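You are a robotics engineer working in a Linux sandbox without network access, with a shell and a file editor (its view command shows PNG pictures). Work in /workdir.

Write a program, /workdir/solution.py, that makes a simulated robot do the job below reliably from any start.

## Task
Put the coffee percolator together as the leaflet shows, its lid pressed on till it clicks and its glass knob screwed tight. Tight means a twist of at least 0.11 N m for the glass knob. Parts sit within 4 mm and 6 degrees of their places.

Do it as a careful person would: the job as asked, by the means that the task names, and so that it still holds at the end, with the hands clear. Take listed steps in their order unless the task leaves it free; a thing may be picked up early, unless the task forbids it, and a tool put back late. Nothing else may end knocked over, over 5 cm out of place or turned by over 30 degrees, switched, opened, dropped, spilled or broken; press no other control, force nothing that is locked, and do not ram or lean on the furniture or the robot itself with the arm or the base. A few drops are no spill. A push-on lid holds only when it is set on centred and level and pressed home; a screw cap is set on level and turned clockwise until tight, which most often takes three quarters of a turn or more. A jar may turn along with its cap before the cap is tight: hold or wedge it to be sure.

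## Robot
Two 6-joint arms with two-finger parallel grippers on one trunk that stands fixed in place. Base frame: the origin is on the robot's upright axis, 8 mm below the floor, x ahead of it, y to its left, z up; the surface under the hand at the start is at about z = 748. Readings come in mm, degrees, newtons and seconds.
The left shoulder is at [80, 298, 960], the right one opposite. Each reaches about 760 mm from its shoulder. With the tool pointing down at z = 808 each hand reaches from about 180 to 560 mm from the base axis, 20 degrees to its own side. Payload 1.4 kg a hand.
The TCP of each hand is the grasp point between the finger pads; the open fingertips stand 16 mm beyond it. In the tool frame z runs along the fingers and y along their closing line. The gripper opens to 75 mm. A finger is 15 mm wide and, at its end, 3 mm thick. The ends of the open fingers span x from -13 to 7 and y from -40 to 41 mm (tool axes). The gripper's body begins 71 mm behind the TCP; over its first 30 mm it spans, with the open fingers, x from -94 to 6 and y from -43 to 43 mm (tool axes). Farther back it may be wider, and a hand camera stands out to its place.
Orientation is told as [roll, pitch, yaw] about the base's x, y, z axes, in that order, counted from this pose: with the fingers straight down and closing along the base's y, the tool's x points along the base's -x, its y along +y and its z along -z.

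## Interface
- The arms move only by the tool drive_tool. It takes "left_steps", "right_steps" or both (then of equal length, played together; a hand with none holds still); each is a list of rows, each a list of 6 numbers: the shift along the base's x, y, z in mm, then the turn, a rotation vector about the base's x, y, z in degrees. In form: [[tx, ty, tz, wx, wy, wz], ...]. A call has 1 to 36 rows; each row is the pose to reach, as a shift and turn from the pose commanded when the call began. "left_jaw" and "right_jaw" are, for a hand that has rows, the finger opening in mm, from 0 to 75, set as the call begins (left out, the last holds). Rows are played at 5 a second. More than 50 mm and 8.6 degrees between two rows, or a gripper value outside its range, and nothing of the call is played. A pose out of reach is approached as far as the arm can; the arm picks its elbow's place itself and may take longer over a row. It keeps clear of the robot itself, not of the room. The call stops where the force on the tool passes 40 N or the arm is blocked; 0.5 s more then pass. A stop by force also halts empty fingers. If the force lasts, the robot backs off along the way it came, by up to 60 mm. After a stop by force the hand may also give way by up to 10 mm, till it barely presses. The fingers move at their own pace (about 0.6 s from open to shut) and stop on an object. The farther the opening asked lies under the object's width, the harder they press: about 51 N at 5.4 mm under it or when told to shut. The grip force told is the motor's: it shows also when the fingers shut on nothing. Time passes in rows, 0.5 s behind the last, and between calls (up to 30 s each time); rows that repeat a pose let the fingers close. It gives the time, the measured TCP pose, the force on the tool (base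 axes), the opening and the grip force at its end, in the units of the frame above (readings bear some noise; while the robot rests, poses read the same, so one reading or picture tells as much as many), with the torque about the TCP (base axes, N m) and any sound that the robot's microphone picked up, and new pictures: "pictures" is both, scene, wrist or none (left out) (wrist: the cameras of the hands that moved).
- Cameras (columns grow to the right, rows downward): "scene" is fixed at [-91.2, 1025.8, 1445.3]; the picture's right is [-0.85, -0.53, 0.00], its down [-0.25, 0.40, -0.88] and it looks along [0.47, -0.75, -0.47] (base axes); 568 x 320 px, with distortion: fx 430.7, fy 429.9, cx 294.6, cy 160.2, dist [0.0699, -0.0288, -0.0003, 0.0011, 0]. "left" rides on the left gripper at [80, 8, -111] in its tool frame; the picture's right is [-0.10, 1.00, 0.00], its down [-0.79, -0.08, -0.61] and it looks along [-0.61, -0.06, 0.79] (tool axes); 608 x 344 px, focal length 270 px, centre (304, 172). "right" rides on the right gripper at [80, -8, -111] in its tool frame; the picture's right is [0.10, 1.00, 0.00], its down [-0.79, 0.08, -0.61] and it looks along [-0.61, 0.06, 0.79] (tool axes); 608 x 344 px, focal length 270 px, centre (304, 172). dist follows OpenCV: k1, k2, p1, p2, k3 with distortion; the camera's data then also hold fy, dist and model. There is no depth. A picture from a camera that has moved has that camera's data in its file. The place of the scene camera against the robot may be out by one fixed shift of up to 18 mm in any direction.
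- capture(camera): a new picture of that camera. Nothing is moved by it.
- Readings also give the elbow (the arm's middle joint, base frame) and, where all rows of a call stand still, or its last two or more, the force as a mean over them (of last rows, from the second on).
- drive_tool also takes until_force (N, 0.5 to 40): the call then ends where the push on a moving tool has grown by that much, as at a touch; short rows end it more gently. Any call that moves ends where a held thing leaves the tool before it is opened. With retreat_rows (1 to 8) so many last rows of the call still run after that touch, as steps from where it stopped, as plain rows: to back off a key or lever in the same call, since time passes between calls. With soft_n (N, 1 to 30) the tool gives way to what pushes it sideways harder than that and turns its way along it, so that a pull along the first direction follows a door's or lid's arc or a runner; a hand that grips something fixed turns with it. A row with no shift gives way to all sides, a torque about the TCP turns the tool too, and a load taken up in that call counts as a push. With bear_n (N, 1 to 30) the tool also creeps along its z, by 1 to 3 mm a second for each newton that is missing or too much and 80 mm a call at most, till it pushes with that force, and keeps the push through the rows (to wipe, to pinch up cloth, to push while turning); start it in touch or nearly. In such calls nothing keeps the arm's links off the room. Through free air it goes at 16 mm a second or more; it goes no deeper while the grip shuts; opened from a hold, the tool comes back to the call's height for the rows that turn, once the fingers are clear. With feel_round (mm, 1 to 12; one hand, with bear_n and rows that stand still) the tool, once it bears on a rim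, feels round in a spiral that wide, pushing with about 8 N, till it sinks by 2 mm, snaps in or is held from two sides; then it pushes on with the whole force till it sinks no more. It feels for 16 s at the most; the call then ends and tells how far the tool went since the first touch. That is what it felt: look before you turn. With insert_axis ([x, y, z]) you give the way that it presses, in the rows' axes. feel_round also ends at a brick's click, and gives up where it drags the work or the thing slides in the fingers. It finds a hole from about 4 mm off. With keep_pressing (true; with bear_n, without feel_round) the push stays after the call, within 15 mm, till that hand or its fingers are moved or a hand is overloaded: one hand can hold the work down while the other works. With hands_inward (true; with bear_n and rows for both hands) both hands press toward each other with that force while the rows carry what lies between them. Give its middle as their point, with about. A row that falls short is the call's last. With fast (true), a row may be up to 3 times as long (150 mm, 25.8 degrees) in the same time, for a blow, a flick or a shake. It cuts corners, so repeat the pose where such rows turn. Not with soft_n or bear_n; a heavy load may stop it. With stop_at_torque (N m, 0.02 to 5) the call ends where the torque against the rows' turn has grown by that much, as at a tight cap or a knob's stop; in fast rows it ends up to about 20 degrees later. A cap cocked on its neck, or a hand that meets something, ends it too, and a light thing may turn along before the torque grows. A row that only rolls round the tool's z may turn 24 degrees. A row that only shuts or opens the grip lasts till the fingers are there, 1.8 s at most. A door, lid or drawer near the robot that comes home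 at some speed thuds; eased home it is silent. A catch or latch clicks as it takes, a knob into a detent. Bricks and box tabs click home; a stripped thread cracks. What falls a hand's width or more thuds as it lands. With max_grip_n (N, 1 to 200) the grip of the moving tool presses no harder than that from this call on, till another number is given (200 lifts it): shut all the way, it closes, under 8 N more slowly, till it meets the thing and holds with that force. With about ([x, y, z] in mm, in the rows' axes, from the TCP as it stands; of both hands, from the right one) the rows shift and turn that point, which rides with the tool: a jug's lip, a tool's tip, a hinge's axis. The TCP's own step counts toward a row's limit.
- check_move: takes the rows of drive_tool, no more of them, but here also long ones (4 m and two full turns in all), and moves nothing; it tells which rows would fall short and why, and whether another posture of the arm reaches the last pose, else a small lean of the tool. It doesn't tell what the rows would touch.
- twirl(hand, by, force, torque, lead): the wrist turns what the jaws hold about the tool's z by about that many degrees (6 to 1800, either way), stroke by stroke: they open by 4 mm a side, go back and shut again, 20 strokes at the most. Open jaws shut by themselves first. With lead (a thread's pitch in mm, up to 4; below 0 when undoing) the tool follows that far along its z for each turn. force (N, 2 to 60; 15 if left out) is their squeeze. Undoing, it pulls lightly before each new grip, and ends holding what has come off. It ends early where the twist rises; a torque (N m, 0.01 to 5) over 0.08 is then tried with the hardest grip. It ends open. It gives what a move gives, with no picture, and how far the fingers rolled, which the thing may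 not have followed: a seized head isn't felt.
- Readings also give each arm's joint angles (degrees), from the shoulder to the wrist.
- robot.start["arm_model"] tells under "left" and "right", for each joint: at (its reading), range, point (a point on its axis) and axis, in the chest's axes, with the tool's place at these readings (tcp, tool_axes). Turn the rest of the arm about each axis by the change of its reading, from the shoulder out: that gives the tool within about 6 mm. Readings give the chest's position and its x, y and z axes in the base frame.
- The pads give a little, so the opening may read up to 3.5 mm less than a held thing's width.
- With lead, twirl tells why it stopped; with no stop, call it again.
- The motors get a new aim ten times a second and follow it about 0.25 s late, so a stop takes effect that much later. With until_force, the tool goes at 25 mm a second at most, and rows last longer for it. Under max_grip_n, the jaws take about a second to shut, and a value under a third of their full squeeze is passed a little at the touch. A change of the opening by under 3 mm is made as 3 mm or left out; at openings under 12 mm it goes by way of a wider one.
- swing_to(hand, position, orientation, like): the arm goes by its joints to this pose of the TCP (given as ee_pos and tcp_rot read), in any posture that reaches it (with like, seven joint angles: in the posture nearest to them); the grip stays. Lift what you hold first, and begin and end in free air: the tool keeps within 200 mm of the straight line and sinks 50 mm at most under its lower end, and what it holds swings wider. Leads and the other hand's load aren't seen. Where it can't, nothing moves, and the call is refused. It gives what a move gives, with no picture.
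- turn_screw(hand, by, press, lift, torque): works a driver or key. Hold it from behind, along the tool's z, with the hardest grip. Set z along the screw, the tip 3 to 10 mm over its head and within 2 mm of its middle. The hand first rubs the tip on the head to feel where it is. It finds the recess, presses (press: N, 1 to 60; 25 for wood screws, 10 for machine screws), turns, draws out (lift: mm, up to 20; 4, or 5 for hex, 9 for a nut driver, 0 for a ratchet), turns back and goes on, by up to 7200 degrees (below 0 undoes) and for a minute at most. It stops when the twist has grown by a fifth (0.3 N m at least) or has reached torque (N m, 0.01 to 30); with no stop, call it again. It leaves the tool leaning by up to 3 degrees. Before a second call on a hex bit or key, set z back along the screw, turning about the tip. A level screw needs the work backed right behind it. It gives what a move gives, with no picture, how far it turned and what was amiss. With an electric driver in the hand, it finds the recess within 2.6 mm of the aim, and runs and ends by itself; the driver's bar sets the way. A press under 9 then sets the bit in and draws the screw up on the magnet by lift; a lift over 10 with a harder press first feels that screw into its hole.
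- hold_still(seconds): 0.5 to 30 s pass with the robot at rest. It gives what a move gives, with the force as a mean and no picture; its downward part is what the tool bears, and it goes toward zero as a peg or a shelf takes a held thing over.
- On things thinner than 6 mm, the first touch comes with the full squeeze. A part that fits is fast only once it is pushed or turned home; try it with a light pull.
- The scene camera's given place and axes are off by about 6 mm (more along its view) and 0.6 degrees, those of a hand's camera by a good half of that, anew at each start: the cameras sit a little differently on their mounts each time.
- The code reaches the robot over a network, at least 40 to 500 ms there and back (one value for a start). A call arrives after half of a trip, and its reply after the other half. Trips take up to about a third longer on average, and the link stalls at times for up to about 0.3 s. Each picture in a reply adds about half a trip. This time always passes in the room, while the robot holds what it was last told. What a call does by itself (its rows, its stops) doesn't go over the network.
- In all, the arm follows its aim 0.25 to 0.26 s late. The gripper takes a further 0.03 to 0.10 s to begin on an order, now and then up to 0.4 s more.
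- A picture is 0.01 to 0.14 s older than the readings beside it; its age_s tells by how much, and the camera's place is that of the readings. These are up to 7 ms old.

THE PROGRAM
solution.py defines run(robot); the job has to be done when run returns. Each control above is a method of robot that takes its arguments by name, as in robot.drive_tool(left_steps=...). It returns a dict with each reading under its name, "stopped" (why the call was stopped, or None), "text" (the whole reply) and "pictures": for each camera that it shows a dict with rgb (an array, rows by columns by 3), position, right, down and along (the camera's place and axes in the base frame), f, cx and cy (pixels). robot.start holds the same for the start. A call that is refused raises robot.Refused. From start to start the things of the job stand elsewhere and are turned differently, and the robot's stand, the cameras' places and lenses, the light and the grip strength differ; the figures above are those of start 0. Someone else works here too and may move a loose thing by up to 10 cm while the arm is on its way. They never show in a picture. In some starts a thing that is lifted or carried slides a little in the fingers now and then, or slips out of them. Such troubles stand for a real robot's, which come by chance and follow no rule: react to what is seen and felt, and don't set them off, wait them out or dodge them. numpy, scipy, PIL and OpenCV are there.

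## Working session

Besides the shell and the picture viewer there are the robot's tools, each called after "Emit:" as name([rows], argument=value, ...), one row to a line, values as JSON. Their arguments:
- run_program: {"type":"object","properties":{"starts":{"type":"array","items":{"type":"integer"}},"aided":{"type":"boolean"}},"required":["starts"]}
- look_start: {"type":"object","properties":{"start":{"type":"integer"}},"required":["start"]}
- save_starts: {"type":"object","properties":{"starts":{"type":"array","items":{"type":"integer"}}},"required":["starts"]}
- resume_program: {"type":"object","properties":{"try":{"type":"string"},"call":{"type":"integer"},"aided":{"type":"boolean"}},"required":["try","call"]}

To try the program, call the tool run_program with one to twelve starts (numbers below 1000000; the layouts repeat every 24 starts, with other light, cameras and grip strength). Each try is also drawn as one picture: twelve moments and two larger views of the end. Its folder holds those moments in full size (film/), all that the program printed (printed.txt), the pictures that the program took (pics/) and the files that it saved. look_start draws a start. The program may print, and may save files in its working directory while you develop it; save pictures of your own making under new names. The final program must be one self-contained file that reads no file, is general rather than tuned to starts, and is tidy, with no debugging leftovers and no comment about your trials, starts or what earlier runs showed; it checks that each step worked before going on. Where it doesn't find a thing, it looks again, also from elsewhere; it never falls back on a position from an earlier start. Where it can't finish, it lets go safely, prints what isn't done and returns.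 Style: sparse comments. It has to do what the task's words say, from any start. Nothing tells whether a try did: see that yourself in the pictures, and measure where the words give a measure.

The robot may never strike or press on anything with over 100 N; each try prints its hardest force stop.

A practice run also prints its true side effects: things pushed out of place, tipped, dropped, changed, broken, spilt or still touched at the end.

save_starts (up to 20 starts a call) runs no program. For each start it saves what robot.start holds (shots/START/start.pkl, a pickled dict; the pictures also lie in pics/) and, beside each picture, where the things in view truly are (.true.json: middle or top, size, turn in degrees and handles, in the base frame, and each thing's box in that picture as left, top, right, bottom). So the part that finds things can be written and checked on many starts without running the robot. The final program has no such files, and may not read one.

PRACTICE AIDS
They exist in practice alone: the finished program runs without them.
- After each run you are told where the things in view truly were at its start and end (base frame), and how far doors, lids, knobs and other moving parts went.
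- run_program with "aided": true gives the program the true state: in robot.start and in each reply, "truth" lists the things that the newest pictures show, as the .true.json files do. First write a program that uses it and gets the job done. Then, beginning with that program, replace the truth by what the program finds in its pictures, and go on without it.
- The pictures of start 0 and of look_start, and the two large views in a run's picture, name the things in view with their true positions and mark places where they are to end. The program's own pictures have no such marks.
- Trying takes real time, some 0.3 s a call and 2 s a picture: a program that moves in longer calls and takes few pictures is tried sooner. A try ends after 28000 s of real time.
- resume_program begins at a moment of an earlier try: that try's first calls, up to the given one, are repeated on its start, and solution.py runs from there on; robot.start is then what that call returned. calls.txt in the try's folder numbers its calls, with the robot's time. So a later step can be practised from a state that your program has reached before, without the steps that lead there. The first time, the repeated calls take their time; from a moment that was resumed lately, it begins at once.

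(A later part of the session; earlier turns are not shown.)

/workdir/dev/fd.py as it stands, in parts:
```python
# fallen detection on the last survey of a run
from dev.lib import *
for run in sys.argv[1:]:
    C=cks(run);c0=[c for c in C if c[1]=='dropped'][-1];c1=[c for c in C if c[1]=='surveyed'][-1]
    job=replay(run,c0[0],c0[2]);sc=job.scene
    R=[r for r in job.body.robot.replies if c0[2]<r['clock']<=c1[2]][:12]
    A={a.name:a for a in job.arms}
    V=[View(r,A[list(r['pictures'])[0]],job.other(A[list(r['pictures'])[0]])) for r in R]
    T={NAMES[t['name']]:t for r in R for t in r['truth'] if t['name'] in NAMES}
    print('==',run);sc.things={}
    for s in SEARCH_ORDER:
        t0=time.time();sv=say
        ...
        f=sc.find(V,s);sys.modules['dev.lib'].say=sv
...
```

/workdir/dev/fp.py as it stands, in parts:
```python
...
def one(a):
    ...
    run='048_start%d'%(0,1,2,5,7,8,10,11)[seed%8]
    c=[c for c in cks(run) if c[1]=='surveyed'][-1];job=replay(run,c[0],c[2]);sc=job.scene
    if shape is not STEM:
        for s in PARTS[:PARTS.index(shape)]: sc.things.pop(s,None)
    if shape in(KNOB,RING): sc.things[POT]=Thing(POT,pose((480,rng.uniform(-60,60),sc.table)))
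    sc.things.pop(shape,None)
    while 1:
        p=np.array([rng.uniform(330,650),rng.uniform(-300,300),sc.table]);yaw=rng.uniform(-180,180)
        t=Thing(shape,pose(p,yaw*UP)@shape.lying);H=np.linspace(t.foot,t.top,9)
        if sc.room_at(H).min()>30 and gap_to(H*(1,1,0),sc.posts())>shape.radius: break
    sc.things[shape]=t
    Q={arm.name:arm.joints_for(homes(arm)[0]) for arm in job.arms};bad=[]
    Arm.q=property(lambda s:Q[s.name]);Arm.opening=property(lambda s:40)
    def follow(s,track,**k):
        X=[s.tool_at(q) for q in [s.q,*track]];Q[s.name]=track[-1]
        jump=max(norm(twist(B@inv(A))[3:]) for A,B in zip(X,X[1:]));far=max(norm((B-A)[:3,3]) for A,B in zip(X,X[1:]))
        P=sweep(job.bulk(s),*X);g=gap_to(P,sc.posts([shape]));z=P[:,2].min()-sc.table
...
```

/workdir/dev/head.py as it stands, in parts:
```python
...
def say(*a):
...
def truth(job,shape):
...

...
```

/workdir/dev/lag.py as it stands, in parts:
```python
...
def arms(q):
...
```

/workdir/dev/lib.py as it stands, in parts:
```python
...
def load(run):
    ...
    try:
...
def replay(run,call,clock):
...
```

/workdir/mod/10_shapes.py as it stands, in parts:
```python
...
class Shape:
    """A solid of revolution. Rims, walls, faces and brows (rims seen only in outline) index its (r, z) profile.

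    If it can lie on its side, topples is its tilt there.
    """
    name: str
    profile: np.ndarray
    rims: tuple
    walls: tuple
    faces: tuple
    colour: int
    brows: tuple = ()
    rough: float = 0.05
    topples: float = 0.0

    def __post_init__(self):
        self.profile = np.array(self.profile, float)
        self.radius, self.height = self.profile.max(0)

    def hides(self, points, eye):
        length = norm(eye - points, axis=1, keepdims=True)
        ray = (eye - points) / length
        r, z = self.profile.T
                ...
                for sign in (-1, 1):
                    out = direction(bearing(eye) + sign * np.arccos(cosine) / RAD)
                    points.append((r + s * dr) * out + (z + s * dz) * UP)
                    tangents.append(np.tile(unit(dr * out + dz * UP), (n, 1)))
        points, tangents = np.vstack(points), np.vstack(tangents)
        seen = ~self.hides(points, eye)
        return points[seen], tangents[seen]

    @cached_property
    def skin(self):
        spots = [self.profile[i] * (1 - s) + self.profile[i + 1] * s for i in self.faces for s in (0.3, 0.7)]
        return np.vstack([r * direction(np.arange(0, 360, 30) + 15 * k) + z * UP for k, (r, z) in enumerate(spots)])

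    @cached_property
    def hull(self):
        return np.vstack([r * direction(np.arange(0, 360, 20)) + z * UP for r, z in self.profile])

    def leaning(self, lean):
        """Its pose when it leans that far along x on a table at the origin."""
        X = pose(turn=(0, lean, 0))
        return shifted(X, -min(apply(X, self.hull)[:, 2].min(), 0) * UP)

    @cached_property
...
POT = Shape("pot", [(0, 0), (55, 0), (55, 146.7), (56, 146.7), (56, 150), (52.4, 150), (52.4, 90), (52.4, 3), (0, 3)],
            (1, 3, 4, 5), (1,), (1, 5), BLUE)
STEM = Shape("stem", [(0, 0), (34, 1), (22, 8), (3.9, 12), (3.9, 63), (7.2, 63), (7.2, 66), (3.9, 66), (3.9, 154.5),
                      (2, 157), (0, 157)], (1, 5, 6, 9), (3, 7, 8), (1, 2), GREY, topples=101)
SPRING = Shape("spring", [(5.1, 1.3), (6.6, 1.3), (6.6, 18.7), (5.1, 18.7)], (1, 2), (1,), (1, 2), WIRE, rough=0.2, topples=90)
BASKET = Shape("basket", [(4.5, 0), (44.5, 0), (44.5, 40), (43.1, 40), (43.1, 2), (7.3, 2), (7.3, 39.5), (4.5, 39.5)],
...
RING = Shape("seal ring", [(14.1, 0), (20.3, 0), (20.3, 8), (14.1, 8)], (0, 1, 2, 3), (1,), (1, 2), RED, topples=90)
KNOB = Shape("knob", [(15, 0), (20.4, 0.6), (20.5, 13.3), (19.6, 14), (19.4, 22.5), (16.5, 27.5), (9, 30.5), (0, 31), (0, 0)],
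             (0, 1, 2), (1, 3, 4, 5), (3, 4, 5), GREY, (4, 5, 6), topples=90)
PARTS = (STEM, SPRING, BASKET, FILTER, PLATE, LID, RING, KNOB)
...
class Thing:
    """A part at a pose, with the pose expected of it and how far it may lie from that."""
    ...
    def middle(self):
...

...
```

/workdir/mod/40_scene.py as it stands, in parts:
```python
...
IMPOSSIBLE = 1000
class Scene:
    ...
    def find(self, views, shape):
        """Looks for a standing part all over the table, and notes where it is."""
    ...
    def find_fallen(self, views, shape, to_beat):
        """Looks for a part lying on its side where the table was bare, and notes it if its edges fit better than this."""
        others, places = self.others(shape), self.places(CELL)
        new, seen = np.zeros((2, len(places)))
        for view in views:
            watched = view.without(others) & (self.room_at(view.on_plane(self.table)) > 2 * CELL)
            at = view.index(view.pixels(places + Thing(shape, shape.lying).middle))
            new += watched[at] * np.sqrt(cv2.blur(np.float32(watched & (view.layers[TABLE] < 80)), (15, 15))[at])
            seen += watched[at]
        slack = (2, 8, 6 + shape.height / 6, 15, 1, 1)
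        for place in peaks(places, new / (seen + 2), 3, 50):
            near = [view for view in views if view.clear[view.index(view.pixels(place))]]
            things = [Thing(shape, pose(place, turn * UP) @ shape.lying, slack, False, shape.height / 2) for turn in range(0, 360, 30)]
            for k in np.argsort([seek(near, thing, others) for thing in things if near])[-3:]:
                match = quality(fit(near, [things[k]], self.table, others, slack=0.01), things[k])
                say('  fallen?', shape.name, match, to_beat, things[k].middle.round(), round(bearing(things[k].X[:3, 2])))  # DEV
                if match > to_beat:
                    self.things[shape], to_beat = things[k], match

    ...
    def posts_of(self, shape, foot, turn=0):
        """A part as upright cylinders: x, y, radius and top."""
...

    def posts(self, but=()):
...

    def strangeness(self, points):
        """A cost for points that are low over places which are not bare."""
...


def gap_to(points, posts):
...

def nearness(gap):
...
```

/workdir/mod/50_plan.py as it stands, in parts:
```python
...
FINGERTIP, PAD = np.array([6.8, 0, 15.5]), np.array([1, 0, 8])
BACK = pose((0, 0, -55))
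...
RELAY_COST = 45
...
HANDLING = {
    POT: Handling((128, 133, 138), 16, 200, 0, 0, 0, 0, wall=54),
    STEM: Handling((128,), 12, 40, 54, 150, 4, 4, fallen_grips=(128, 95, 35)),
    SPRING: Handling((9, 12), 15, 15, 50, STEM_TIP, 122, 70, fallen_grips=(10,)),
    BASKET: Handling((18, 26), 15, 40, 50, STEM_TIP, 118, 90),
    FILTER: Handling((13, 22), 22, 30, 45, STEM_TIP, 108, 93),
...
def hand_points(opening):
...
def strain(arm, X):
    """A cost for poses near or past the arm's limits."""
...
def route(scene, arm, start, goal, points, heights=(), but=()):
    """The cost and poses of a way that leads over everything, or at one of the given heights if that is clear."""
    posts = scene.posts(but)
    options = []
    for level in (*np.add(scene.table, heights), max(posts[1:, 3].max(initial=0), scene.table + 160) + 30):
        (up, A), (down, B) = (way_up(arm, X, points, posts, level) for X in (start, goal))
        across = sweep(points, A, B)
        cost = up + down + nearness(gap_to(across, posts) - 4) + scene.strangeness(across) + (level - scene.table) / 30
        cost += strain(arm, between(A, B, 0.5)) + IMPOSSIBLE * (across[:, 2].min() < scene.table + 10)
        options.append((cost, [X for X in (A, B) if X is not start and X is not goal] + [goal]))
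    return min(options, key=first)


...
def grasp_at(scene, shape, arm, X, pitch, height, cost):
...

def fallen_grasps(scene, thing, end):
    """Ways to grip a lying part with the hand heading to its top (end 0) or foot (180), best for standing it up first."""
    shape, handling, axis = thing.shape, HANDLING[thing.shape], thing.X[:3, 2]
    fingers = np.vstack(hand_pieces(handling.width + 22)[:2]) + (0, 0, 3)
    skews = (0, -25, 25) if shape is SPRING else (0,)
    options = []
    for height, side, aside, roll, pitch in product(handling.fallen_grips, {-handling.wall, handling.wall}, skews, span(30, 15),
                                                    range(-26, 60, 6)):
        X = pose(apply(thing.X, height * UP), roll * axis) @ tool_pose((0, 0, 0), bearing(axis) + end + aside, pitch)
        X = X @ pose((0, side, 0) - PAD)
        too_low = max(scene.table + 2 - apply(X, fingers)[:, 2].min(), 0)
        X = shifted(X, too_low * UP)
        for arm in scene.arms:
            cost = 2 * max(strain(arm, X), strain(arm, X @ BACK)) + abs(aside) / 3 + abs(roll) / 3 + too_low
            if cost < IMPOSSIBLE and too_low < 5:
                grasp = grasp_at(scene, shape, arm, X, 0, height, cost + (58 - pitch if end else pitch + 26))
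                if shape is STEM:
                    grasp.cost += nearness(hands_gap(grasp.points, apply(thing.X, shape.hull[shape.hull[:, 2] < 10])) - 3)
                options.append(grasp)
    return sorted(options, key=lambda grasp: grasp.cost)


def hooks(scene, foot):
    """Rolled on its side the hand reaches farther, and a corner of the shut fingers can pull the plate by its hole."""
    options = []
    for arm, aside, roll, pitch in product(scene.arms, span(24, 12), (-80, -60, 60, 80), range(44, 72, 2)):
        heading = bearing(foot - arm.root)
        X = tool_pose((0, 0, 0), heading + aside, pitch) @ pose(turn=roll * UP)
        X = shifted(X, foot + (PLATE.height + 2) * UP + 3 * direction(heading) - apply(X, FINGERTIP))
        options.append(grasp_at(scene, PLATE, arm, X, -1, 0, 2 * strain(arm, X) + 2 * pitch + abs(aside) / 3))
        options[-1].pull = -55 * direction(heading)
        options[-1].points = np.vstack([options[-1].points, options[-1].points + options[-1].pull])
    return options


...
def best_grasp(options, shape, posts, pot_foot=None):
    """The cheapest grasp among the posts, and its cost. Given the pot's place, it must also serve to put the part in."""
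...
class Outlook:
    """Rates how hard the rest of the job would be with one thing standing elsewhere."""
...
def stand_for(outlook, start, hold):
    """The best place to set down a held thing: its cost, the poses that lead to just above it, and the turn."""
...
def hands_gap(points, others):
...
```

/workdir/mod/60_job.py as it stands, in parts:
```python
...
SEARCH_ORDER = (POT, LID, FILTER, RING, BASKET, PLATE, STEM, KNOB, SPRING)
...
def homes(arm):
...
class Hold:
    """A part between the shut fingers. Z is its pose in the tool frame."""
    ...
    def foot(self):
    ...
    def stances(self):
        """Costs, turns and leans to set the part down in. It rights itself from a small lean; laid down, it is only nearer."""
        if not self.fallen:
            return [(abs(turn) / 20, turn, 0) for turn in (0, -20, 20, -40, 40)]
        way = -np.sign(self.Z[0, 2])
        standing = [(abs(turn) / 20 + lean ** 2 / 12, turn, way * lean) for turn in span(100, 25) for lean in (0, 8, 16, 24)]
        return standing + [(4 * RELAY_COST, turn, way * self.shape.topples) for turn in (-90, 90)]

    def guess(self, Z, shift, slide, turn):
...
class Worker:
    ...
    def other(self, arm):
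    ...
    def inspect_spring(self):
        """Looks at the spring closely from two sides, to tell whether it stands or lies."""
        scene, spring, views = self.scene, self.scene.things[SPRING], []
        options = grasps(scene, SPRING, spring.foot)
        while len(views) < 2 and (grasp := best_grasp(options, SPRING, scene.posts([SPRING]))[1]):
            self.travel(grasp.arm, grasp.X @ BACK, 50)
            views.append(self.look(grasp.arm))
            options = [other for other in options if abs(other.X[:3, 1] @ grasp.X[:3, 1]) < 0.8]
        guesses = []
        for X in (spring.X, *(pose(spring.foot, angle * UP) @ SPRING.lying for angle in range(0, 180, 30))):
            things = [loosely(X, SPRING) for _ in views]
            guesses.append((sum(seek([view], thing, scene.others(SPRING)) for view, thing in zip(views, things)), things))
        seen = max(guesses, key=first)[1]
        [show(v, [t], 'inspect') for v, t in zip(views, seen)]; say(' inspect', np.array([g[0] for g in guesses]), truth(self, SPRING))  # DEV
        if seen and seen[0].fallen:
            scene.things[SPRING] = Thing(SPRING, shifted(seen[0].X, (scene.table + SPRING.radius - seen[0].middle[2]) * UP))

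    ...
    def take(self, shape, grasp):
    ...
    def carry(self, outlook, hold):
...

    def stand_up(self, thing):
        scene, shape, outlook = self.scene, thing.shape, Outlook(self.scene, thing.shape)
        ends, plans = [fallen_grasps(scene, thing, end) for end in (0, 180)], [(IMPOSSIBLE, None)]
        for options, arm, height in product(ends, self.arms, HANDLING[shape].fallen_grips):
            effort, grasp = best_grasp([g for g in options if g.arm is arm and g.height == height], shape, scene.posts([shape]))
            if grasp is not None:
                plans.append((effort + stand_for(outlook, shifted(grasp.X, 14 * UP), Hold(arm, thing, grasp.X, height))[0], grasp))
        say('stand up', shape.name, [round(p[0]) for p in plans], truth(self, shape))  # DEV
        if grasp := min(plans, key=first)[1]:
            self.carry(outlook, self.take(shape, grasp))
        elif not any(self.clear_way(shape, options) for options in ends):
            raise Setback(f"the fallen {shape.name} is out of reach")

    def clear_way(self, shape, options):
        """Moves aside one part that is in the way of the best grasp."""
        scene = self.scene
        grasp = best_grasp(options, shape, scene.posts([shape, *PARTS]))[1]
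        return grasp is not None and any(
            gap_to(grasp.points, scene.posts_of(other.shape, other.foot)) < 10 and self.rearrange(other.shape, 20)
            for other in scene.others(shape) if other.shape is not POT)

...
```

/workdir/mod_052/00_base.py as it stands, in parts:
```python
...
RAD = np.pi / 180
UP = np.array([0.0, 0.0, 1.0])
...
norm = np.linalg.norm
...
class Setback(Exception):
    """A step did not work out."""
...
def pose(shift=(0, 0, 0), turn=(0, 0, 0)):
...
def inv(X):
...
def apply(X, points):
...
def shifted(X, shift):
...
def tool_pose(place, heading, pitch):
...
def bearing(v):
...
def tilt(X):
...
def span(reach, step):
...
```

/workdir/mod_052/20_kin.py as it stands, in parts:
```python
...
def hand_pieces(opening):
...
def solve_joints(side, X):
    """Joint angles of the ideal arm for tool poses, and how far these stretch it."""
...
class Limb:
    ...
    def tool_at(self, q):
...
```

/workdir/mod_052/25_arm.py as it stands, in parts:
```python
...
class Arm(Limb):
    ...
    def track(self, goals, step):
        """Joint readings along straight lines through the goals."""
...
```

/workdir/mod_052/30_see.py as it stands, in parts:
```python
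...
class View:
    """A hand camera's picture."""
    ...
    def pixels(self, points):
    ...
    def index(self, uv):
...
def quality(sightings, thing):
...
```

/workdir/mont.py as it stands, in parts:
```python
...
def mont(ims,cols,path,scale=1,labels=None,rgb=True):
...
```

```bash
cd /workdir && for d in runs/053_*; do echo == $d; grep "LAID\|AFTER\|SETBACK\|NOGRASP\|stand up\|!\|Trace" $d/log.txt | cut -c1-150; done
```

```text
== runs/053_start13
LAID knob 90.91 [450.58  94.79 768.71] ([451.0, 95.0, 768.0], [744.0, 791.0], 'yaw', 73.0, 'tilt', 93)
stand up knob [1000, 1212, 1199, 1213] ([451.0, 95.0, 768.0], [744.0, 791.0], 'yaw', 73.0, 'tilt', 93)
SETBACK the fallen knob is out of reach
AFTER knob 90.61 ([451.0, 95.0, 768.0], [744.0, 791.0], 'yaw', 73.0, 'tilt', 93)
stand up knob [1000, 1212, 1200, 1211] ([451.0, 95.0, 768.0], [744.0, 791.0], 'yaw', 73.0, 'tilt', 93)
SETBACK the fallen knob is out of reach
AFTER knob 91.15 ([451.0, 95.0, 768.0], [744.0, 791.0], 'yaw', 73.0, 'tilt', 93)
stand up knob [1000, 1212, 1200, 1228] ([451.0, 95.0, 768.0], [744.0, 791.0], 'yaw', 73.0, 'tilt', 93)
SETBACK the fallen knob is out of reach
AFTER knob 91.07 ([451.0, 95.0, 768.0], [744.0, 791.0], 'yaw', 73.0, 'tilt', 93)
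stand up knob [1000, 1212, 1200, 1228] ([451.0, 95.0, 768.0], [744.0, 791.0], 'yaw', 73.0, 'tilt', 93)
SETBACK the fallen knob is out of reach
AFTER knob 90.56 ([451.0, 95.0, 768.0], [744.0, 791.0], 'yaw', 73.0, 'tilt', 93)
LAID stem 101.01 [375.54 280.12 766.79] ([376.0, 281.0, 766.0], [712.0, 819.0], 'yaw', 164.0, 'tilt', 101)
stand up stem [1000, 130, 62, 189, 122] ([376.0, 281.0, 766.0], [712.0, 819.0], 'yaw', 164.0, 'tilt', 101)
AFTER stem 0.11 ([376.0, 29.0, 826.0], [747.0, 904.0], 'yaw', 29.0, 'tilt', 0)
LAID spring 89.94 [372.02 166.62 754.67] ([372.0, 169.0, 754.0], [744.0, 764.0], 'yaw', 167.0, 'tilt', 90)
stand up spring [1000, 104, 278, 254] ([372.0, 169.0, 754.0], [744.0, 764.0], 'yaw', 167.0, 'tilt', 90)
AFTER spring 0.01 ([518.0, -130.0, 757.0], [747.0, 767.0], 'yaw', 139.0, 'tilt', 0)
LAID seal ring 90.03 [527.2  -73.78 769.33] ([527.0, -73.0, 768.0], [739.0, 798.0], 'yaw', 19.0, 'tilt', 90)
stand up seal ring [1000, 1374, 1164, 1172] ([527.0, -73.0, 768.0], [739.0, 798.0], 'yaw', 19.0, 'tilt', 90)
SETBACK the fallen seal ring is out of reach
AFTER seal ring 90.06 ([527.0, -73.0, 768.0], [739.0, 798.0], 'yaw', 19.0, 'tilt', 90)
stand up seal ring [1000, 1347, 1226, 1285] ([527.0, -73.0, 768.0], [739.0, 798.0], 'yaw', 19.0, 'tilt', 90)
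SETBACK the fallen seal ring is out of reach
AFTER seal ring 89.94 ([527.0, -73.0, 768.0], [739.0, 798.0], 'yaw', 19.0, 'tilt', 90)
stand up seal ring [1000, 1374, 1162, 1170] ([527.0, -73.0, 768.0], [739.0, 798.0], 'yaw', 19.0, 'tilt', 90)
SETBACK the fallen seal ring is out of reach
AFTER seal ring 89.75 ([527.0, -73.0, 768.0], [739.0, 798.0], 'yaw', 19.0, 'tilt', 90)
stand up seal ring [1000, 1375, 1163, 1164] ([527.0, -73.0, 768.0], [739.0, 798.0], 'yaw', 19.0, 'tilt', 90)
SETBACK the fallen seal ring is out of reach
AFTER seal ring 89.98 ([527.0, -73.0, 768.0], [739.0, 798.0], 'yaw', 19.0, 'tilt', 90)
== runs/053_start14
LAID knob 0.0 [ 451.09 -288.75  760.72] ([456.0, -247.0, 767.0], [741.0, 794.0], 'yaw', 165.0, 'tilt', 147)
LAID stem 100.35 [432.13 477.5  766.34] ([433.0, 479.0, 767.0], [713.0, 821.0], 'yaw', 14.0, 'tilt', 101)
stand up stem [1000, 1053, 1031, 1039, 1123, 1094, 1106] ([433.0, 479.0, 767.0], [713.0, 821.0], 'yaw', 14.0, 'tilt', 101)
SETBACK the fallen stem is out of reach
AFTER stem 100.35 ([433.0, 479.0, 767.0], [713.0, 821.0], 'yaw', 14.0, 'tilt', 101)
stand up stem [1000, 1053, 1031, 1039, 1123, 1094, 1106] ([433.0, 479.0, 767.0], [713.0, 821.0], 'yaw', 14.0, 'tilt', 101)
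SETBACK the fallen stem is out of reach
AFTER stem 100.35 ([433.0, 479.0, 767.0], [713.0, 821.0], 'yaw', 14.0, 'tilt', 101)
stand up stem [1000, 1053, 1031, 1039, 1123, 1094, 1106] ([433.0, 479.0, 767.0], [713.0, 821.0], 'yaw', 14.0, 'tilt', 101)
SETBACK the fallen stem is out of reach
AFTER stem 100.49 ([433.0, 479.0, 767.0], [713.0, 821.0], 'yaw', 14.0, 'tilt', 101)
stand up stem [1000, 1053, 1044, 1039, 1123, 1094, 1107] ([433.0, 479.0, 767.0], [713.0, 821.0], 'yaw', 14.0, 'tilt', 101)
SETBACK the fallen stem is out of reach
AFTER stem 100.49 ([433.0, 479.0, 767.0], [713.0, 821.0], 'yaw', 14.0, 'tilt', 101)
LAID spring 90.1 [447.22  97.12 752.55] ([447.0, 99.0, 755.0], [746.0, 765.0], 'yaw', 158.0, 'tilt', 90)
stand up spring [1000, 1124, 1286, 1267] ([447.0, 99.0, 755.0], [746.0, 765.0], 'yaw', 158.0, 'tilt', 90)
SETBACK the fallen spring is out of reach
AFTER spring 89.96 ([447.0, 99.0, 755.0], [746.0, 765.0], 'yaw', 158.0, 'tilt', 90)
stand up spring [1000, 1124, 1287, 1267] ([447.0, 99.0, 755.0], [746.0, 765.0], 'yaw', 158.0, 'tilt', 90)
SETBACK the fallen spring is out of reach
AFTER spring 89.95 ([447.0, 99.0, 755.0], [746.0, 765.0], 'yaw', 158.0, 'tilt', 90)
stand up spring [1000, 1124, 1287, 1267] ([447.0, 99.0, 755.0], [746.0, 765.0], 'yaw', 158.0, 'tilt', 90)
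SETBACK the fallen spring is out of reach
AFTER spring 89.99 ([447.0, 99.0, 755.0], [746.0, 765.0], 'yaw', 158.0, 'tilt', 90)
stand up spring [1000, 1124, 1286, 1267] ([447.0, 99.0, 755.0], [746.0, 765.0], 'yaw', 158.0, 'tilt', 90)
SETBACK the fallen spring is out of reach
AFTER spring 89.97 ([447.0, 99.0, 755.0], [746.0, 765.0], 'yaw', 158.0, 'tilt', 90)
LAID seal ring 90.22 [499.43 143.74 766.87] ([498.0, 145.0, 769.0], [744.0, 795.0], 'yaw', 156.0, 'tilt', 90)
stand up seal ring [1000, 1346, 1534, 1409] ([498.0, 145.0, 769.0], [744.0, 795.0], 'yaw', 156.0, 'tilt', 90)
SETBACK the fallen seal ring is out of reach
AFTER seal ring 89.89 ([498.0, 145.0, 769.0], [744.0, 795.0], 'yaw', 156.0, 'tilt', 90)
stand up seal ring [1000, 1311, 1342, 1305] ([498.0, 145.0, 769.0], [744.0, 795.0], 'yaw', 156.0, 'tilt', 90)
SETBACK the fallen seal ring is out of reach
AFTER seal ring 90.1 ([498.0, 145.0, 769.0], [744.0, 795.0], 'yaw', 156.0, 'tilt', 90)
stand up seal ring [1000, 1344, 1535, 1408] ([498.0, 145.0, 769.0], [744.0, 795.0], 'yaw', 156.0, 'tilt', 90)
SETBACK the fallen seal ring is out of reach
AFTER seal ring 89.83 ([498.0, 145.0, 769.0], [744.0, 795.0], 'yaw', 156.0, 'tilt', 90)
stand up seal ring [1000, 1311, 1341, 1305] ([498.0, 145.0, 769.0], [744.0, 795.0], 'yaw', 156.0, 'tilt', 90)
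SETBACK the fallen seal ring is out of reach
AFTER seal ring 89.8 ([498.0, 145.0, 769.0], [744.0, 795.0], 'yaw', 156.0, 'tilt', 90)
== runs/053_start2
LAID knob 0.0 [392.54 -57.34 757.67] ([384.0, -7.0, 760.0], [745.0, 776.0], 'yaw', -58.0, 'tilt', 180)
LAID stem 0.0 [389.82 208.73 820.66] ([435.0, 288.0, 794.0], [744.0, 844.0], 'yaw', 59.0, 'tilt', 78)
LAID spring 90.04 [371.54  29.17 748.74] ([372.0, 30.0, 752.0], [742.0, 762.0], 'yaw', 46.0, 'tilt', 90)
stand up spring [1000, 234, 233, 233] ([372.0, 30.0, 752.0], [742.0, 762.0], 'yaw', 46.0, 'tilt', 90)
AFTER spring 90.15 ([388.0, 27.0, 752.0], [742.0, 762.0], 'yaw', -41.0, 'tilt', 90)
stand up spring [1000, 234, 226, 94] ([388.0, 27.0, 752.0], [742.0, 762.0], 'yaw', -41.0, 'tilt', 90)
SETBACK the spring is not where it was
AFTER spring 89.99 ([388.0, 27.0, 752.0], [742.0, 762.0], 'yaw', -41.0, 'tilt', 90)
stand up spring [1000, 232, 226, 96] ([388.0, 27.0, 752.0], [742.0, 762.0], 'yaw', -41.0, 'tilt', 90)
SETBACK the spring is not where it was
AFTER spring 90.02 ([388.0, 27.0, 752.0], [742.0, 762.0], 'yaw', -41.0, 'tilt', 90)
stand up spring [1000, 233, 226, 233] ([388.0, 27.0, 752.0], [742.0, 762.0], 'yaw', -41.0, 'tilt', 90)
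AFTER spring 89.98 ([432.0, 36.0, 752.0], [742.0, 762.0], 'yaw', 48.0, 'tilt', 90)
LAID seal ring 0.0 [ 375.42 -128.03  746.75] ([376.0, -126.0, 749.0], [745.0, 753.0], 'yaw', 129.0, 'tilt', 0)
== runs/053_start6
LAID knob 0.0 [402.12  -6.34 760.67] ([361.0, 29.0, 763.0], [747.0, 778.0], 'yaw', -134.0, 'tilt', 180)
  ! 89 heard: thud
LAID stem 0.0 [336.79 571.72 823.93] ([-60.0, 585.0, 26.0], [-29.0, 80.0], 'yaw', 44.0, 'tilt', 101)
LAID spring 90.08 [362.08  80.56 752.1 ] ([364.0, 80.0, 754.0], [744.0, 764.0], 'yaw', 145.0, 'tilt', 90)
stand up spring [1000, 49, 242, 243] ([364.0, 80.0, 754.0], [744.0, 764.0], 'yaw', 145.0, 'tilt', 90)
AFTER spring 0.0 None
LAID seal ring 90.08 [380.41  99.23 767.39] None
stand up seal ring [1000, 90, 297, 86] None
SETBACK the seal ring is not where it was
AFTER seal ring 0.0 None
```

```bash
cd /workdir; grep -B5 "SETBACK the" runs/053_start2/log.txt | cut -c1-170 | head -8;  grep -B6 "SETBACK the" runs/053_start6/log.txt | cut -c1-170; cat > dev/zz.py <<'E'
from dev.lib import *
last=None
for l in load('053_start13'):
    if l[0]=='view':
        for t in l[2]['truth']:
            if t['name']=='percolator pot' and t['centre']!=last: last=t['centre'];print(l[2]['clock'],last)
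E
python3 -m dev.zz; grep "== ck\| cost \| stand " runs/053_start13/log.txt | cut -c1-130
```

```text
#16#17 inspect [0.7  0.61 0.93 1.   0.72 0.48 0.49] ([388.0, 27.0, 752.0], [742.0, 762.0], 'yaw', -41.0, 'tilt', 90)
AFTER spring 90.15 ([388.0, 27.0, 752.0], [742.0, 762.0], 'yaw', -41.0, 'tilt', 90)
stand up spring [1000, 234, 226, 94] ([388.0, 27.0, 752.0], [742.0, 762.0], 'yaw', -41.0, 'tilt', 90)
spring left cost 27.15 pitch 15.0 h 10 t 523.1
#18 pick [(0.58, 9)] [-1.54  0.94  2.37] [-23.3  -31.28 -35.41]
SETBACK the spring is not where it was
--
#19#20 inspect [0.69 0.63 0.96 1.07 0.75 0.5  0.49] ([388.0, 27.0, 752.0], [742.0, 762.0], 'yaw', -41.0, 'tilt', 90)
== ck 283 surveyed 623.1
LAID seal ring 90.08 [380.41  99.23 767.39] None
stand up seal ring [1000, 90, 297, 86] None
seal ring right cost 6.0 pitch 15.0 h 4 t 623.1
#23 pick [(0.77, 169)] [1.16 2.14 0.74] [  5.82  46.78 -31.45]
#24 pick [(0.26, 197)] [-1.92  3.59  1.71] [-2.22  1.56  0.78]
SETBACK the seal ring is not where it was
8.4 [598.0, 10.0, 822.0]
104.8 [609.0, 5.0, 822.0]
knob left cost 6.78 pitch 45.0 h 3.5 t 43.8
== ck 44 dropped 98.1
== ck 74 surveyed 171.5
stem left cost 0.07 pitch 39.0 h 128 t 507.7
== ck 217 dropped 554.4
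== ck 247 surveyed 630.6
stem left cost 6.0 pitch 15.0 h 35 t 630.6
 stand 61.9 [380.    30.   770.25] 15.35 3
spring left cost 8.88 pitch 42.0 h 9 t 724.4
== ck 308 dropped 773.4
== ck 337 surveyed 841.9
spring left cost 16.23 pitch 15.0 h 10 t 841.9
 stand 87.95 [ 520.   -130.    763.57] -166.38 3
seal ring right cost 27.61 pitch 54.75 h 4 t 950.1
== ck 399 dropped 994.2
== ck 428 surveyed 1069.9
```

```bash
cd /workdir && cat > dev/zz.py <<'E'
from dev.lib import *
ims=[];lab=[]
for run,a,b,n in (('053_start2',523.1,560,2),('053_start6',623.2,660,2),('053_start13',44,105,4)):
    L=[l for l in load(run) if l[0]=='view' and a<l[2]['clock']<b][:n]
    for l in L: ims.append(l[2]['pictures'][l[1]]['rgb'][::-1,::-1]);lab.append('%s %.0f'%(run[9:],l[2]['clock']))
mont(ims,2,'/workdir/pics/m.png',1,lab)
E
python3 -m dev.zz; sed -n 28,46p runs/053_start13/calls.txt | tr '\n' ';'; ls runs/053_start13/film
```

```text
28 44.1 s capture;29 65.0 s drive_tool;30 65.2 s capture;31 68.1 s drive_tool;32 69.3 s drive_tool;33 70.6 s drive_tool;34 71.8 s drive_tool;35 73.0 s drive_tool;36 73.3 s capture;37 76.0 s drive_tool;38 78.0 s drive_tool;39 86.1 s drive_tool;40 88.9 s drive_tool;41 93.1 s drive_tool;42 94.1 s drive_tool;43 95.7 s drive_tool;44 98.1 s drive_tool;45 102.8 s drive_tool;46 104.8 s drive_tool;00_0s.png
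01_37s.png
02_105s.png
03_162s.png
04_275s.png
05_386s.png
06_570s.png
07_808s.png
08_1004s.png
09_1157s.png
10_1342s.png
11_1436s.png
```

View /workdir/pics/m.png

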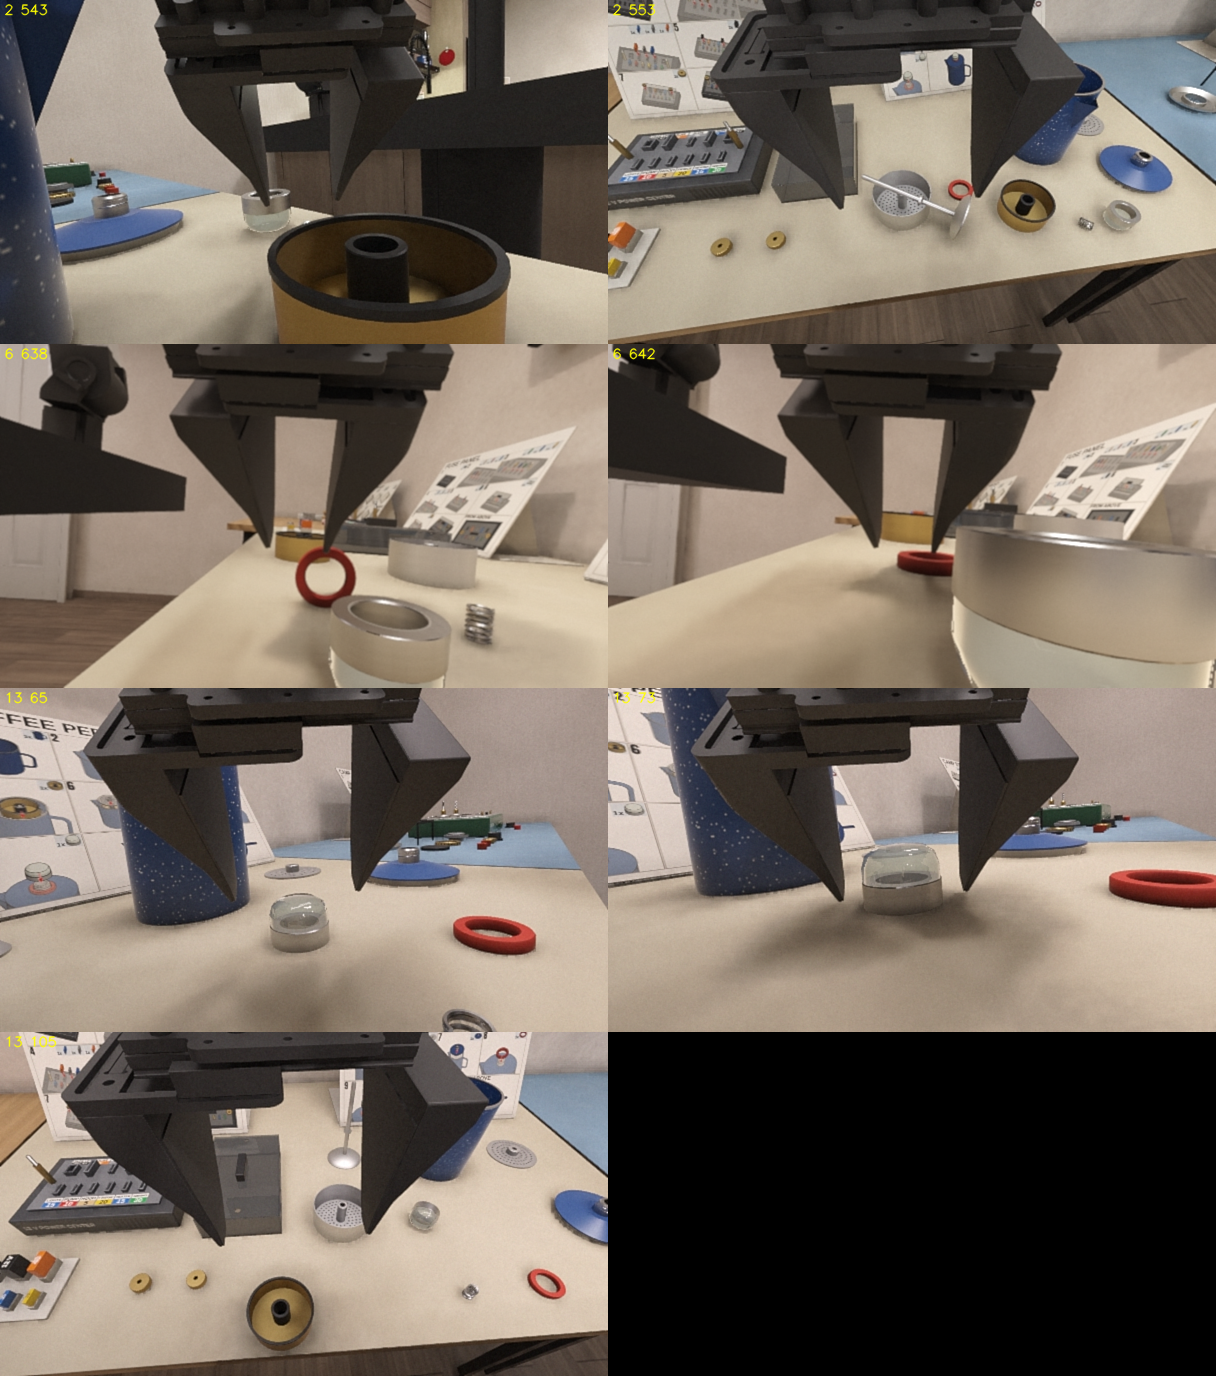

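```bash
cd /workdir && cat > dev/zz.py <<'E'
from dev.lib import *
job=replay('053_start13',44,98.1);sc=job.scene;arm=job.arms[0]
q=solve_joints(arm.side,arm.aim)[0];X=arm.tool_at(q);print(q,X[:3,3],X[:3,2],sc.things[POT].foot,sc.handle)
P=sc.posts_of(POT,sc.things[POT].foot)
for Y in (X,X@inv(BACK)): 
    p=apply(Y,hand_points(63));print([round(gap_to(p,P[k:k+1]),1) for k in range(4)])
pts=hand_points(63);poses=route(sc,arm,X,homes(arm)[0],pts);print(poses[0])
Arm.q=property(lambda s:q)
tr=arm.track(poses[1],40)
for t in tr[:8]: Y=arm.tool_at(t);print(t.round(),Y[:3,3].round(),round(gap_to(apply(Y,pts),P)))
E
python3 -m dev.zz
```

```text
[-29.99  56.61 -35.36  -5.75  -4.     7.73] [405.04 134.54 860.17] [-0.25  0.24 -0.94] [587.79  17.12 747.58] 330
[np.float64(32.1), np.float64(137.8), np.float64(153.8), np.float64(17.5)]
[np.float64(41.5), np.float64(138.0), np.float64(151.8), np.float64(29.3)]
9.588427306539291
[-30.  46. -21. -10.  -4.   7.] [376. 148. 878.] 49
[-31.  38. -10. -12.  -4.   7.] [347. 162. 896.] 72
[-31.  29.  -1. -13.  -4.   7.] [318. 176. 913.] 103
[-32.  22.   7. -12.  -4.   6.] [290. 190. 931.] 134
[-32.  16.  11. -11.  -4.   6.] [269. 200. 943.] 156
[-32.  14.  13. -11.  -3.   6.] [261. 204. 949.] 166
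[-28.  10.  15. -12.  -4.   4.] [262. 220. 954.] 180
[-23.   6.  16. -13.  -4.   3.] [264. 235. 960.] 190
```

```bash
cd /workdir && python3 - <<'E'
from dev.ed import sub
sub('10','If it can lie on its side, topples is its tilt there.','Rests are the tilts in which it can come to lie, the first one on its side.')
sub('10','    topples: float = 0.0\n','    rests: tuple = ()\n')
sub('10','topples=101','rests=(101,)');sub('10','(4, 5, 6), topples=90','(4, 5, 6), rests=(92, 147, 180)');sub('10','topples=90','rests=(90,)',2)
sub('10','''    @cached_property
    def lying(self):
        return shifted(self.leaning(self.topples), (-self.height / 2, 0, 0))

''','')
sub('10','''        """Its pose when it leans that far along x on a table at the origin."""
        X = pose(turn=(0, lean, 0))
        return shifted(X, -min(apply(X, self.hull)[:, 2].min(), 0) * UP)
''','''        """Its pose on a table when it leans that far along x, with its middle over the origin."""
        X = pose((-self.height / 2 * np.sin(lean * RAD), 0, 0), (0, lean, 0))
        return shifted(X, -min(apply(X, self.hull)[:, 2].min(), 0) * UP)
''')
sub('40','''        new, seen = np.zeros((2, len(places)))
        for view in views:
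            watched''','''        middles = places + Thing(shape, shape.leaning(shape.rests[0])).middle
        new, seen = np.zeros((2, len(places)))
        for view in views:
            watched''')
sub('40','view.pixels(places + Thing(shape, shape.lying).middle)','view.pixels(middles)')
sub('40','''        slack = (2, 8, 6 + shape.height / 6, 15, 1, 1)
''','''        slack = (3, 8, 5 + shape.height / 6, 15, 1.5, 1)
''')
sub('40','''            things = [Thing(shape, pose(place, turn * UP) @ shape.lying, slack, False, shape.height / 2) for turn in range(0, 360, 30)]
''','''            things = [Thing(shape, pose(place, turn * UP) @ shape.leaning(lean), slack, False, shape.height / 2)
                      for lean in shape.rests for turn in range(0, 360, 30)]
''')
sub('60','@ SPRING.lying for','@ SPRING.leaning(90) for')
s=open('mod/50_plan.py').read()
a=s.index('def fallen_grasps(');b=s.index('def hooks(')
s=s[:a]+'''def fallen_poses(scene, thing, height, end):
    """Costs and poses for gripping a lying part, heading to its top (end 0) or foot (180) and leaning away from its foot."""
    handling, axis = HANDLING[thing.shape], thing.X[:3, 2]
    fingers = np.vstack(hand_pieces(handling.width + 22)[:2]) + (0, 0, 3)
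    skews = (0, -25, 25) if thing.shape is SPRING else (0,)
    for side, aside, roll, pitch in product({-handling.wall, handling.wall}, skews, span(90, 15), range(-38, 60, 6)):
        X = pose(apply(thing.X, height * UP), roll * axis) @ tool_pose((0, 0, 0), bearing(axis) + end + aside, pitch)
        X = X @ pose((0, side, 0) - PAD)
        slope, too_low = abs(X[2, 1]), max(scene.table + 2 - apply(X, fingers)[:, 2].min(), 0)
        if slope < 0.55 and too_low < 5:
            yield abs(aside) / 3 + 20 * slope + too_low + (58 - pitch if end else pitch + 38), shifted(X, too_low * UP)


def fallen_grasps(scene, thing, arm, height, end):
    options = []
    for cost, X in fallen_poses(scene, thing, height, end):
        cost += 2 * strain(arm, np.array([X, X @ BACK])).max()
        if cost < IMPOSSIBLE:
            grasp = grasp_at(scene, thing.shape, arm, X, 0, height, cost)
            if thing.shape is STEM:
                grasp.cost += nearness(hands_gap(grasp.points, apply(thing.X, STEM.hull[STEM.hull[:, 2] < 10])) - 3)
            line_of_sight = apply(X, np.linspace(arm.mount[:3, 3], PAD, 10)[:-3])
            options.append(replace(grasp, points=np.vstack([grasp.points, line_of_sight])))
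    return sorted(options, key=lambda grasp: grasp.cost)


'''+s[b:]
open('mod/50_plan.py','w').write(s)
sub('50','''        cost = up + down + nearness(gap_to(across, posts) - 4) + scene.strangeness(across) + (level - scene.table) / 30
''','''        sway = 4 + 8 * norm(A[2, :3] - B[2, :3])
        cost = up + down + nearness(gap_to(across, posts) - sway) + scene.strangeness(across) + (level - scene.table) / 30
''')
sub('60','''        way = -np.sign(self.Z[0, 2])
        standing = [(abs(turn) / 20 + lean ** 2 / 12, turn, way * lean) for turn in span(100, 25) for lean in (0, 8, 16, 24)]
        return standing + [(4 * RELAY_COST, turn, way * self.shape.topples) for turn in (-90, 90)]
''','''        way, turns = -np.sign(self.Z[0, 2]), span(100, 25)
        standing = [(abs(turn) / 20 + lean ** 2 / 12, turn, way * lean) for turn in turns for lean in (0, 8, 16, 24)]
        return standing + [(5 * RELAY_COST - abs(turn) / 2, turn, way * self.shape.rests[0]) for turn in turns]
''')
s=open('mod/60_job.py').read()
a=s.index('    def stand_up(');b=s.index('    def clear_way(')
s=s[:a]+'''    def stand_up(self, thing):
        scene, shape, outlook = self.scene, thing.shape, Outlook(self.scene, thing.shape)
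        kinds = [fallen_grasps(scene, thing, *kind) for kind in product(self.arms, HANDLING[shape].fallen_grips, (0, 180))]
        plans = [(IMPOSSIBLE, None)]
        for options in kinds:
            effort, grasp = best_grasp(options, shape, scene.posts([shape]))
            if grasp is not None:
                hold = Hold(grasp.arm, thing, grasp.X, grasp.height)
                plans.append((effort + stand_for(outlook, shifted(grasp.X, 14 * UP), hold)[0], grasp))
        say('stand up', shape.name, [round(p[0]) for p in plans], truth(self, shape))  # DEV
        if grasp := min(plans, key=first)[1]:
            self.carry(outlook, self.take(shape, grasp))
        elif not any(self.clear_way(shape, options) for options in kinds):
            raise Setback(f"the fallen {shape.name} is out of reach")

'''+s[b:]
open('mod/60_job.py','w').write(s)
sub('dev/fp.py','t=Thing(shape,pose(p,yaw*UP)@shape.lying)','t=Thing(shape,pose(p,yaw*UP)@shape.leaning(shape.rests[seed%len(shape.rests)]-.1))')
sub('dev/fp.py','@shape.lying','@shape.leaning(shape.rests[0])')
E
cat > dev/fd.py <<'E'
# fallen detection on the staged surveys of a run
from dev.lib import *
import dev.lib as LL
for run in sys.argv[2:]:
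  C=cks(run)
  for c0,c1 in list(zip([c for c in C if c[1]=='dropped'],[c for c in C if c[1]=='surveyed']))[:int(sys.argv[1])]:
    job=replay(run,c0[0],c0[2]);sc=job.scene
    R=[r for r in job.body.robot.replies if c0[2]<r['clock']<=c1[2]][:12]
    A={a.name:a for a in job.arms}
    V=[View(r,A[list(r['pictures'])[0]],job.other(A[list(r['pictures'])[0]])) for r in R]
    T={NAMES[t['name']]:t for r in R for t in r['truth'] if t['name'] in NAMES}
    print('==',run);sc.things={};LL.say=lambda*a:0;M={}
    for s in SEARCH_ORDER:
        f=sc.find(V,s);M[s]=quality(f,sc.things.get(s))
    for s in (STEM,KNOB,RING):
        t0=time.time();Q=[];LL.say=lambda*a:Q.append(round(float(a[2]),2))
        if M[s]<.68:
            sc.find_fallen(V,s,max(M[s],.5))
            print('  ',s.name,'%.2f'%M[s],Q,s in sc.things and (sc.things[s].middle.round().tolist(),round(tilt(sc.things[s].X))),'true',s in T and (T[s]['centre'],T[s]['tilt']),'%.1fs'%(time.time()-t0))
E
python3 -m dev.fd 2 053_start2 053_start6 053_start13 053_start14 048_start7 048_start5 048_start10; python3 -m dev.fp KNOB 18
```

```text
== 053_start2
   knob 0.00 [0.55, 0.55, 0.55, 0.15, 0.17, 0.16, 0.18, 0.38, 0.38] ([383.0, -8.0, 759.0], 178) true ([384.0, -7.0, 760.0], 180) 15.5s
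== 053_start2
   stem 0.00 [0.17, 0.17, 0.17, 0.24, 0.25, 0.22, 0.2, 0.26, 0.37] False true ([435.0, 288.0, 794.0], 78) 6.0s
   knob 0.00 [0.57, 0.57, 0.56, 0.27, 0.31, 0.27, 0.26, 0.25, 0.32] ([383.0, -8.0, 759.0], 178) true ([384.0, -7.0, 760.0], 180) 14.0s
== 053_start6
   knob 0.00 [0.51, 0.51, 0.51, 0.15, 0.18, 0.17, 0.26, 0.28, 0.27] ([360.0, 29.0, 762.0], 178) true ([361.0, 29.0, 763.0], 180) 11.6s
== 053_start6
   stem 0.00 [0.14, 0.17, 0.17, 0.13, 0.11, 0.13, 0.14, 0.18, 0.19] False true ([-60.0, 585.0, 26.0], 101) 5.0s
   knob 0.00 [0.52, 0.51, 0.52, 0.21, 0.15, 0.14, 0.37, 0.34, 0.28] ([360.0, 28.0, 762.0], 178) true ([361.0, 29.0, 763.0], 180) 12.0s
== 053_start13
   knob 0.00 [0.35, 0.62, 0.62, 0.24, 0.23, 0.29, 0.23, 0.24, 0.23] ([451.0, 94.0, 768.0], 93) true ([451.0, 95.0, 768.0], 93) 14.1s
== 053_start13
   stem 0.00 [0.17, 0.26, 0.24, 0.23, 0.61, 0.6, 0.23, 0.22, 0.2] ([375.0, 280.0, 767.0], 101) true ([376.0, 281.0, 766.0], 101) 5.7s
   knob 0.00 [0.43, 0.66, 0.66, 0.19, 0.24, 0.29, 0.23, 0.25, 0.25] ([451.0, 94.0, 768.0], 92) true ([451.0, 95.0, 768.0], 93) 11.8s
== 053_start14
   knob 0.00 [0.45, 0.57, 0.58, 0.27, 0.28, 0.28, 0.4, 0.4, 0.42] ([456.0, -251.0, 765.0], 146) true ([456.0, -247.0, 767.0], 147) 13.4s
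== 053_start14
   stem 0.00 [0.26, 0.26, 0.28, 0.16, 0.24, 0.24, 0.26, 0.51, 0.42] ([432.0, 477.0, 766.0], 100) true ([433.0, 479.0, 767.0], 101) 5.7s
   knob 0.00 [0.59, 0.44, 0.6, 0.27, 0.28, 0.27, 0.39, 0.44, 0.43] ([456.0, -251.0, 765.0], 146) true ([456.0, -247.0, 767.0], 147) 14.7s
== 048_start7
   stem 0.00 [0.22, 0.54, 0.54, 0.27, 0.19, 0.5, 0.18, 0.46, 0.16] ([583.0, 149.0, 762.0], 100) true ([581.0, 150.0, 764.0], 101) 6.2s
== 048_start5
   stem 0.00 [0.24, 0.19, 0.17, 0.3, 0.21, 0.56, 0.17, 0.16, 0.19] ([727.0, -55.0, 760.0], 102) true ([729.0, -56.0, 761.0], 101) 6.6s
   seal ring 0.00 [0.42, 0.49, 0.45, 0.2, 0.27, 0.27, 0.43, 0.36, 0.37] False true ([702.0, -111.0, 747.0], 0) 5.2s
== 048_start10
   stem 0.00 [0.18, 0.23, 0.17, 0.21, 0.24, 0.64, 0.29, 0.29, 0.25] ([745.0, -45.0, 761.0], 101) true ([746.0, -44.0, 762.0], 101) 6.9s
0 [341. 138.] -116 ['l h7 c24 e77', 'lean 24'] [] 12s
1 [571.  23.] -61 ['the fallen knob is out of reach'] [] 0s
2 [426. 189.] -146 ['l h7 c4 e141', 'lean 92', 'l h7 c16 e59', 'lean 8'] [] 24s
3 [406. 181.] 29 ['l h7 c18 e71', 'lean 24'] [] 11s
4 [494. 286.] -150 ['l h7 c1 e-88', 'lean 92', 'l h7 c0 e54', 'lean 7'] [] 24s
5 [589.   9.] -77 ['r h7 c9 e-121', 'lean 92', 'r h7 c5 e54', 'lean 7'] [] 22s
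6 [440. -79.] -45 ['the fallen knob is out of reach'] [] 0s
7 [ 427. -133.] -88 ['r h7 c0 e108', 'lean 92', 'r h7 c0 e54', 'lean 7'] [] 27s
8 [ 646. -109.] 103 ['r h7 c12 e-133', 'lean 92', 'r h7 c24 e-58', 'lean 24'] [] 15s
9 [559. 249.] 129 ['l h7 c22 e-39', 'lean 7'] [] 7s
10 [396. 197.] -126 ['l h7 c24 e-112', 'lean 92', 'l h7 c32 e72', 'lean 24'] [] 21s
11 [490.  61.] -169 ['l h7 c6 e-127', 'lean 92', 'r h7 c6 e-40', 'lean 8'] [] 23s
12 [ 442. -162.] 61 ['r h7 c60 e113', 'lean 92', 'r h7 c5 e53', 'lean 7'] [] 18s
13 [604. 187.] -85 ['l h7 c41 e-118', 'lean 92', 'l h7 c0 e54', 'lean 7'] [] 20s
14 [559. -20.] 26 ['r h7 c101 e-122', 'lean 92', 'r h7 c32 e72', 'lean 24'] [] 18s
15 [591. -93.] -163 ['r h7 c6 e-39', 'lean 8'] [] 10s
16 [389. 117.] -124 ['l h7 c10 e108', 'lean 92', 'l h7 c0 e54', 'lean 7'] [] 24s
17 [382.  35.] -47 ['l h7 c21 e141', 'lean 92', 'l h7 c21 e59', 'lean 8'] [] 26s
```

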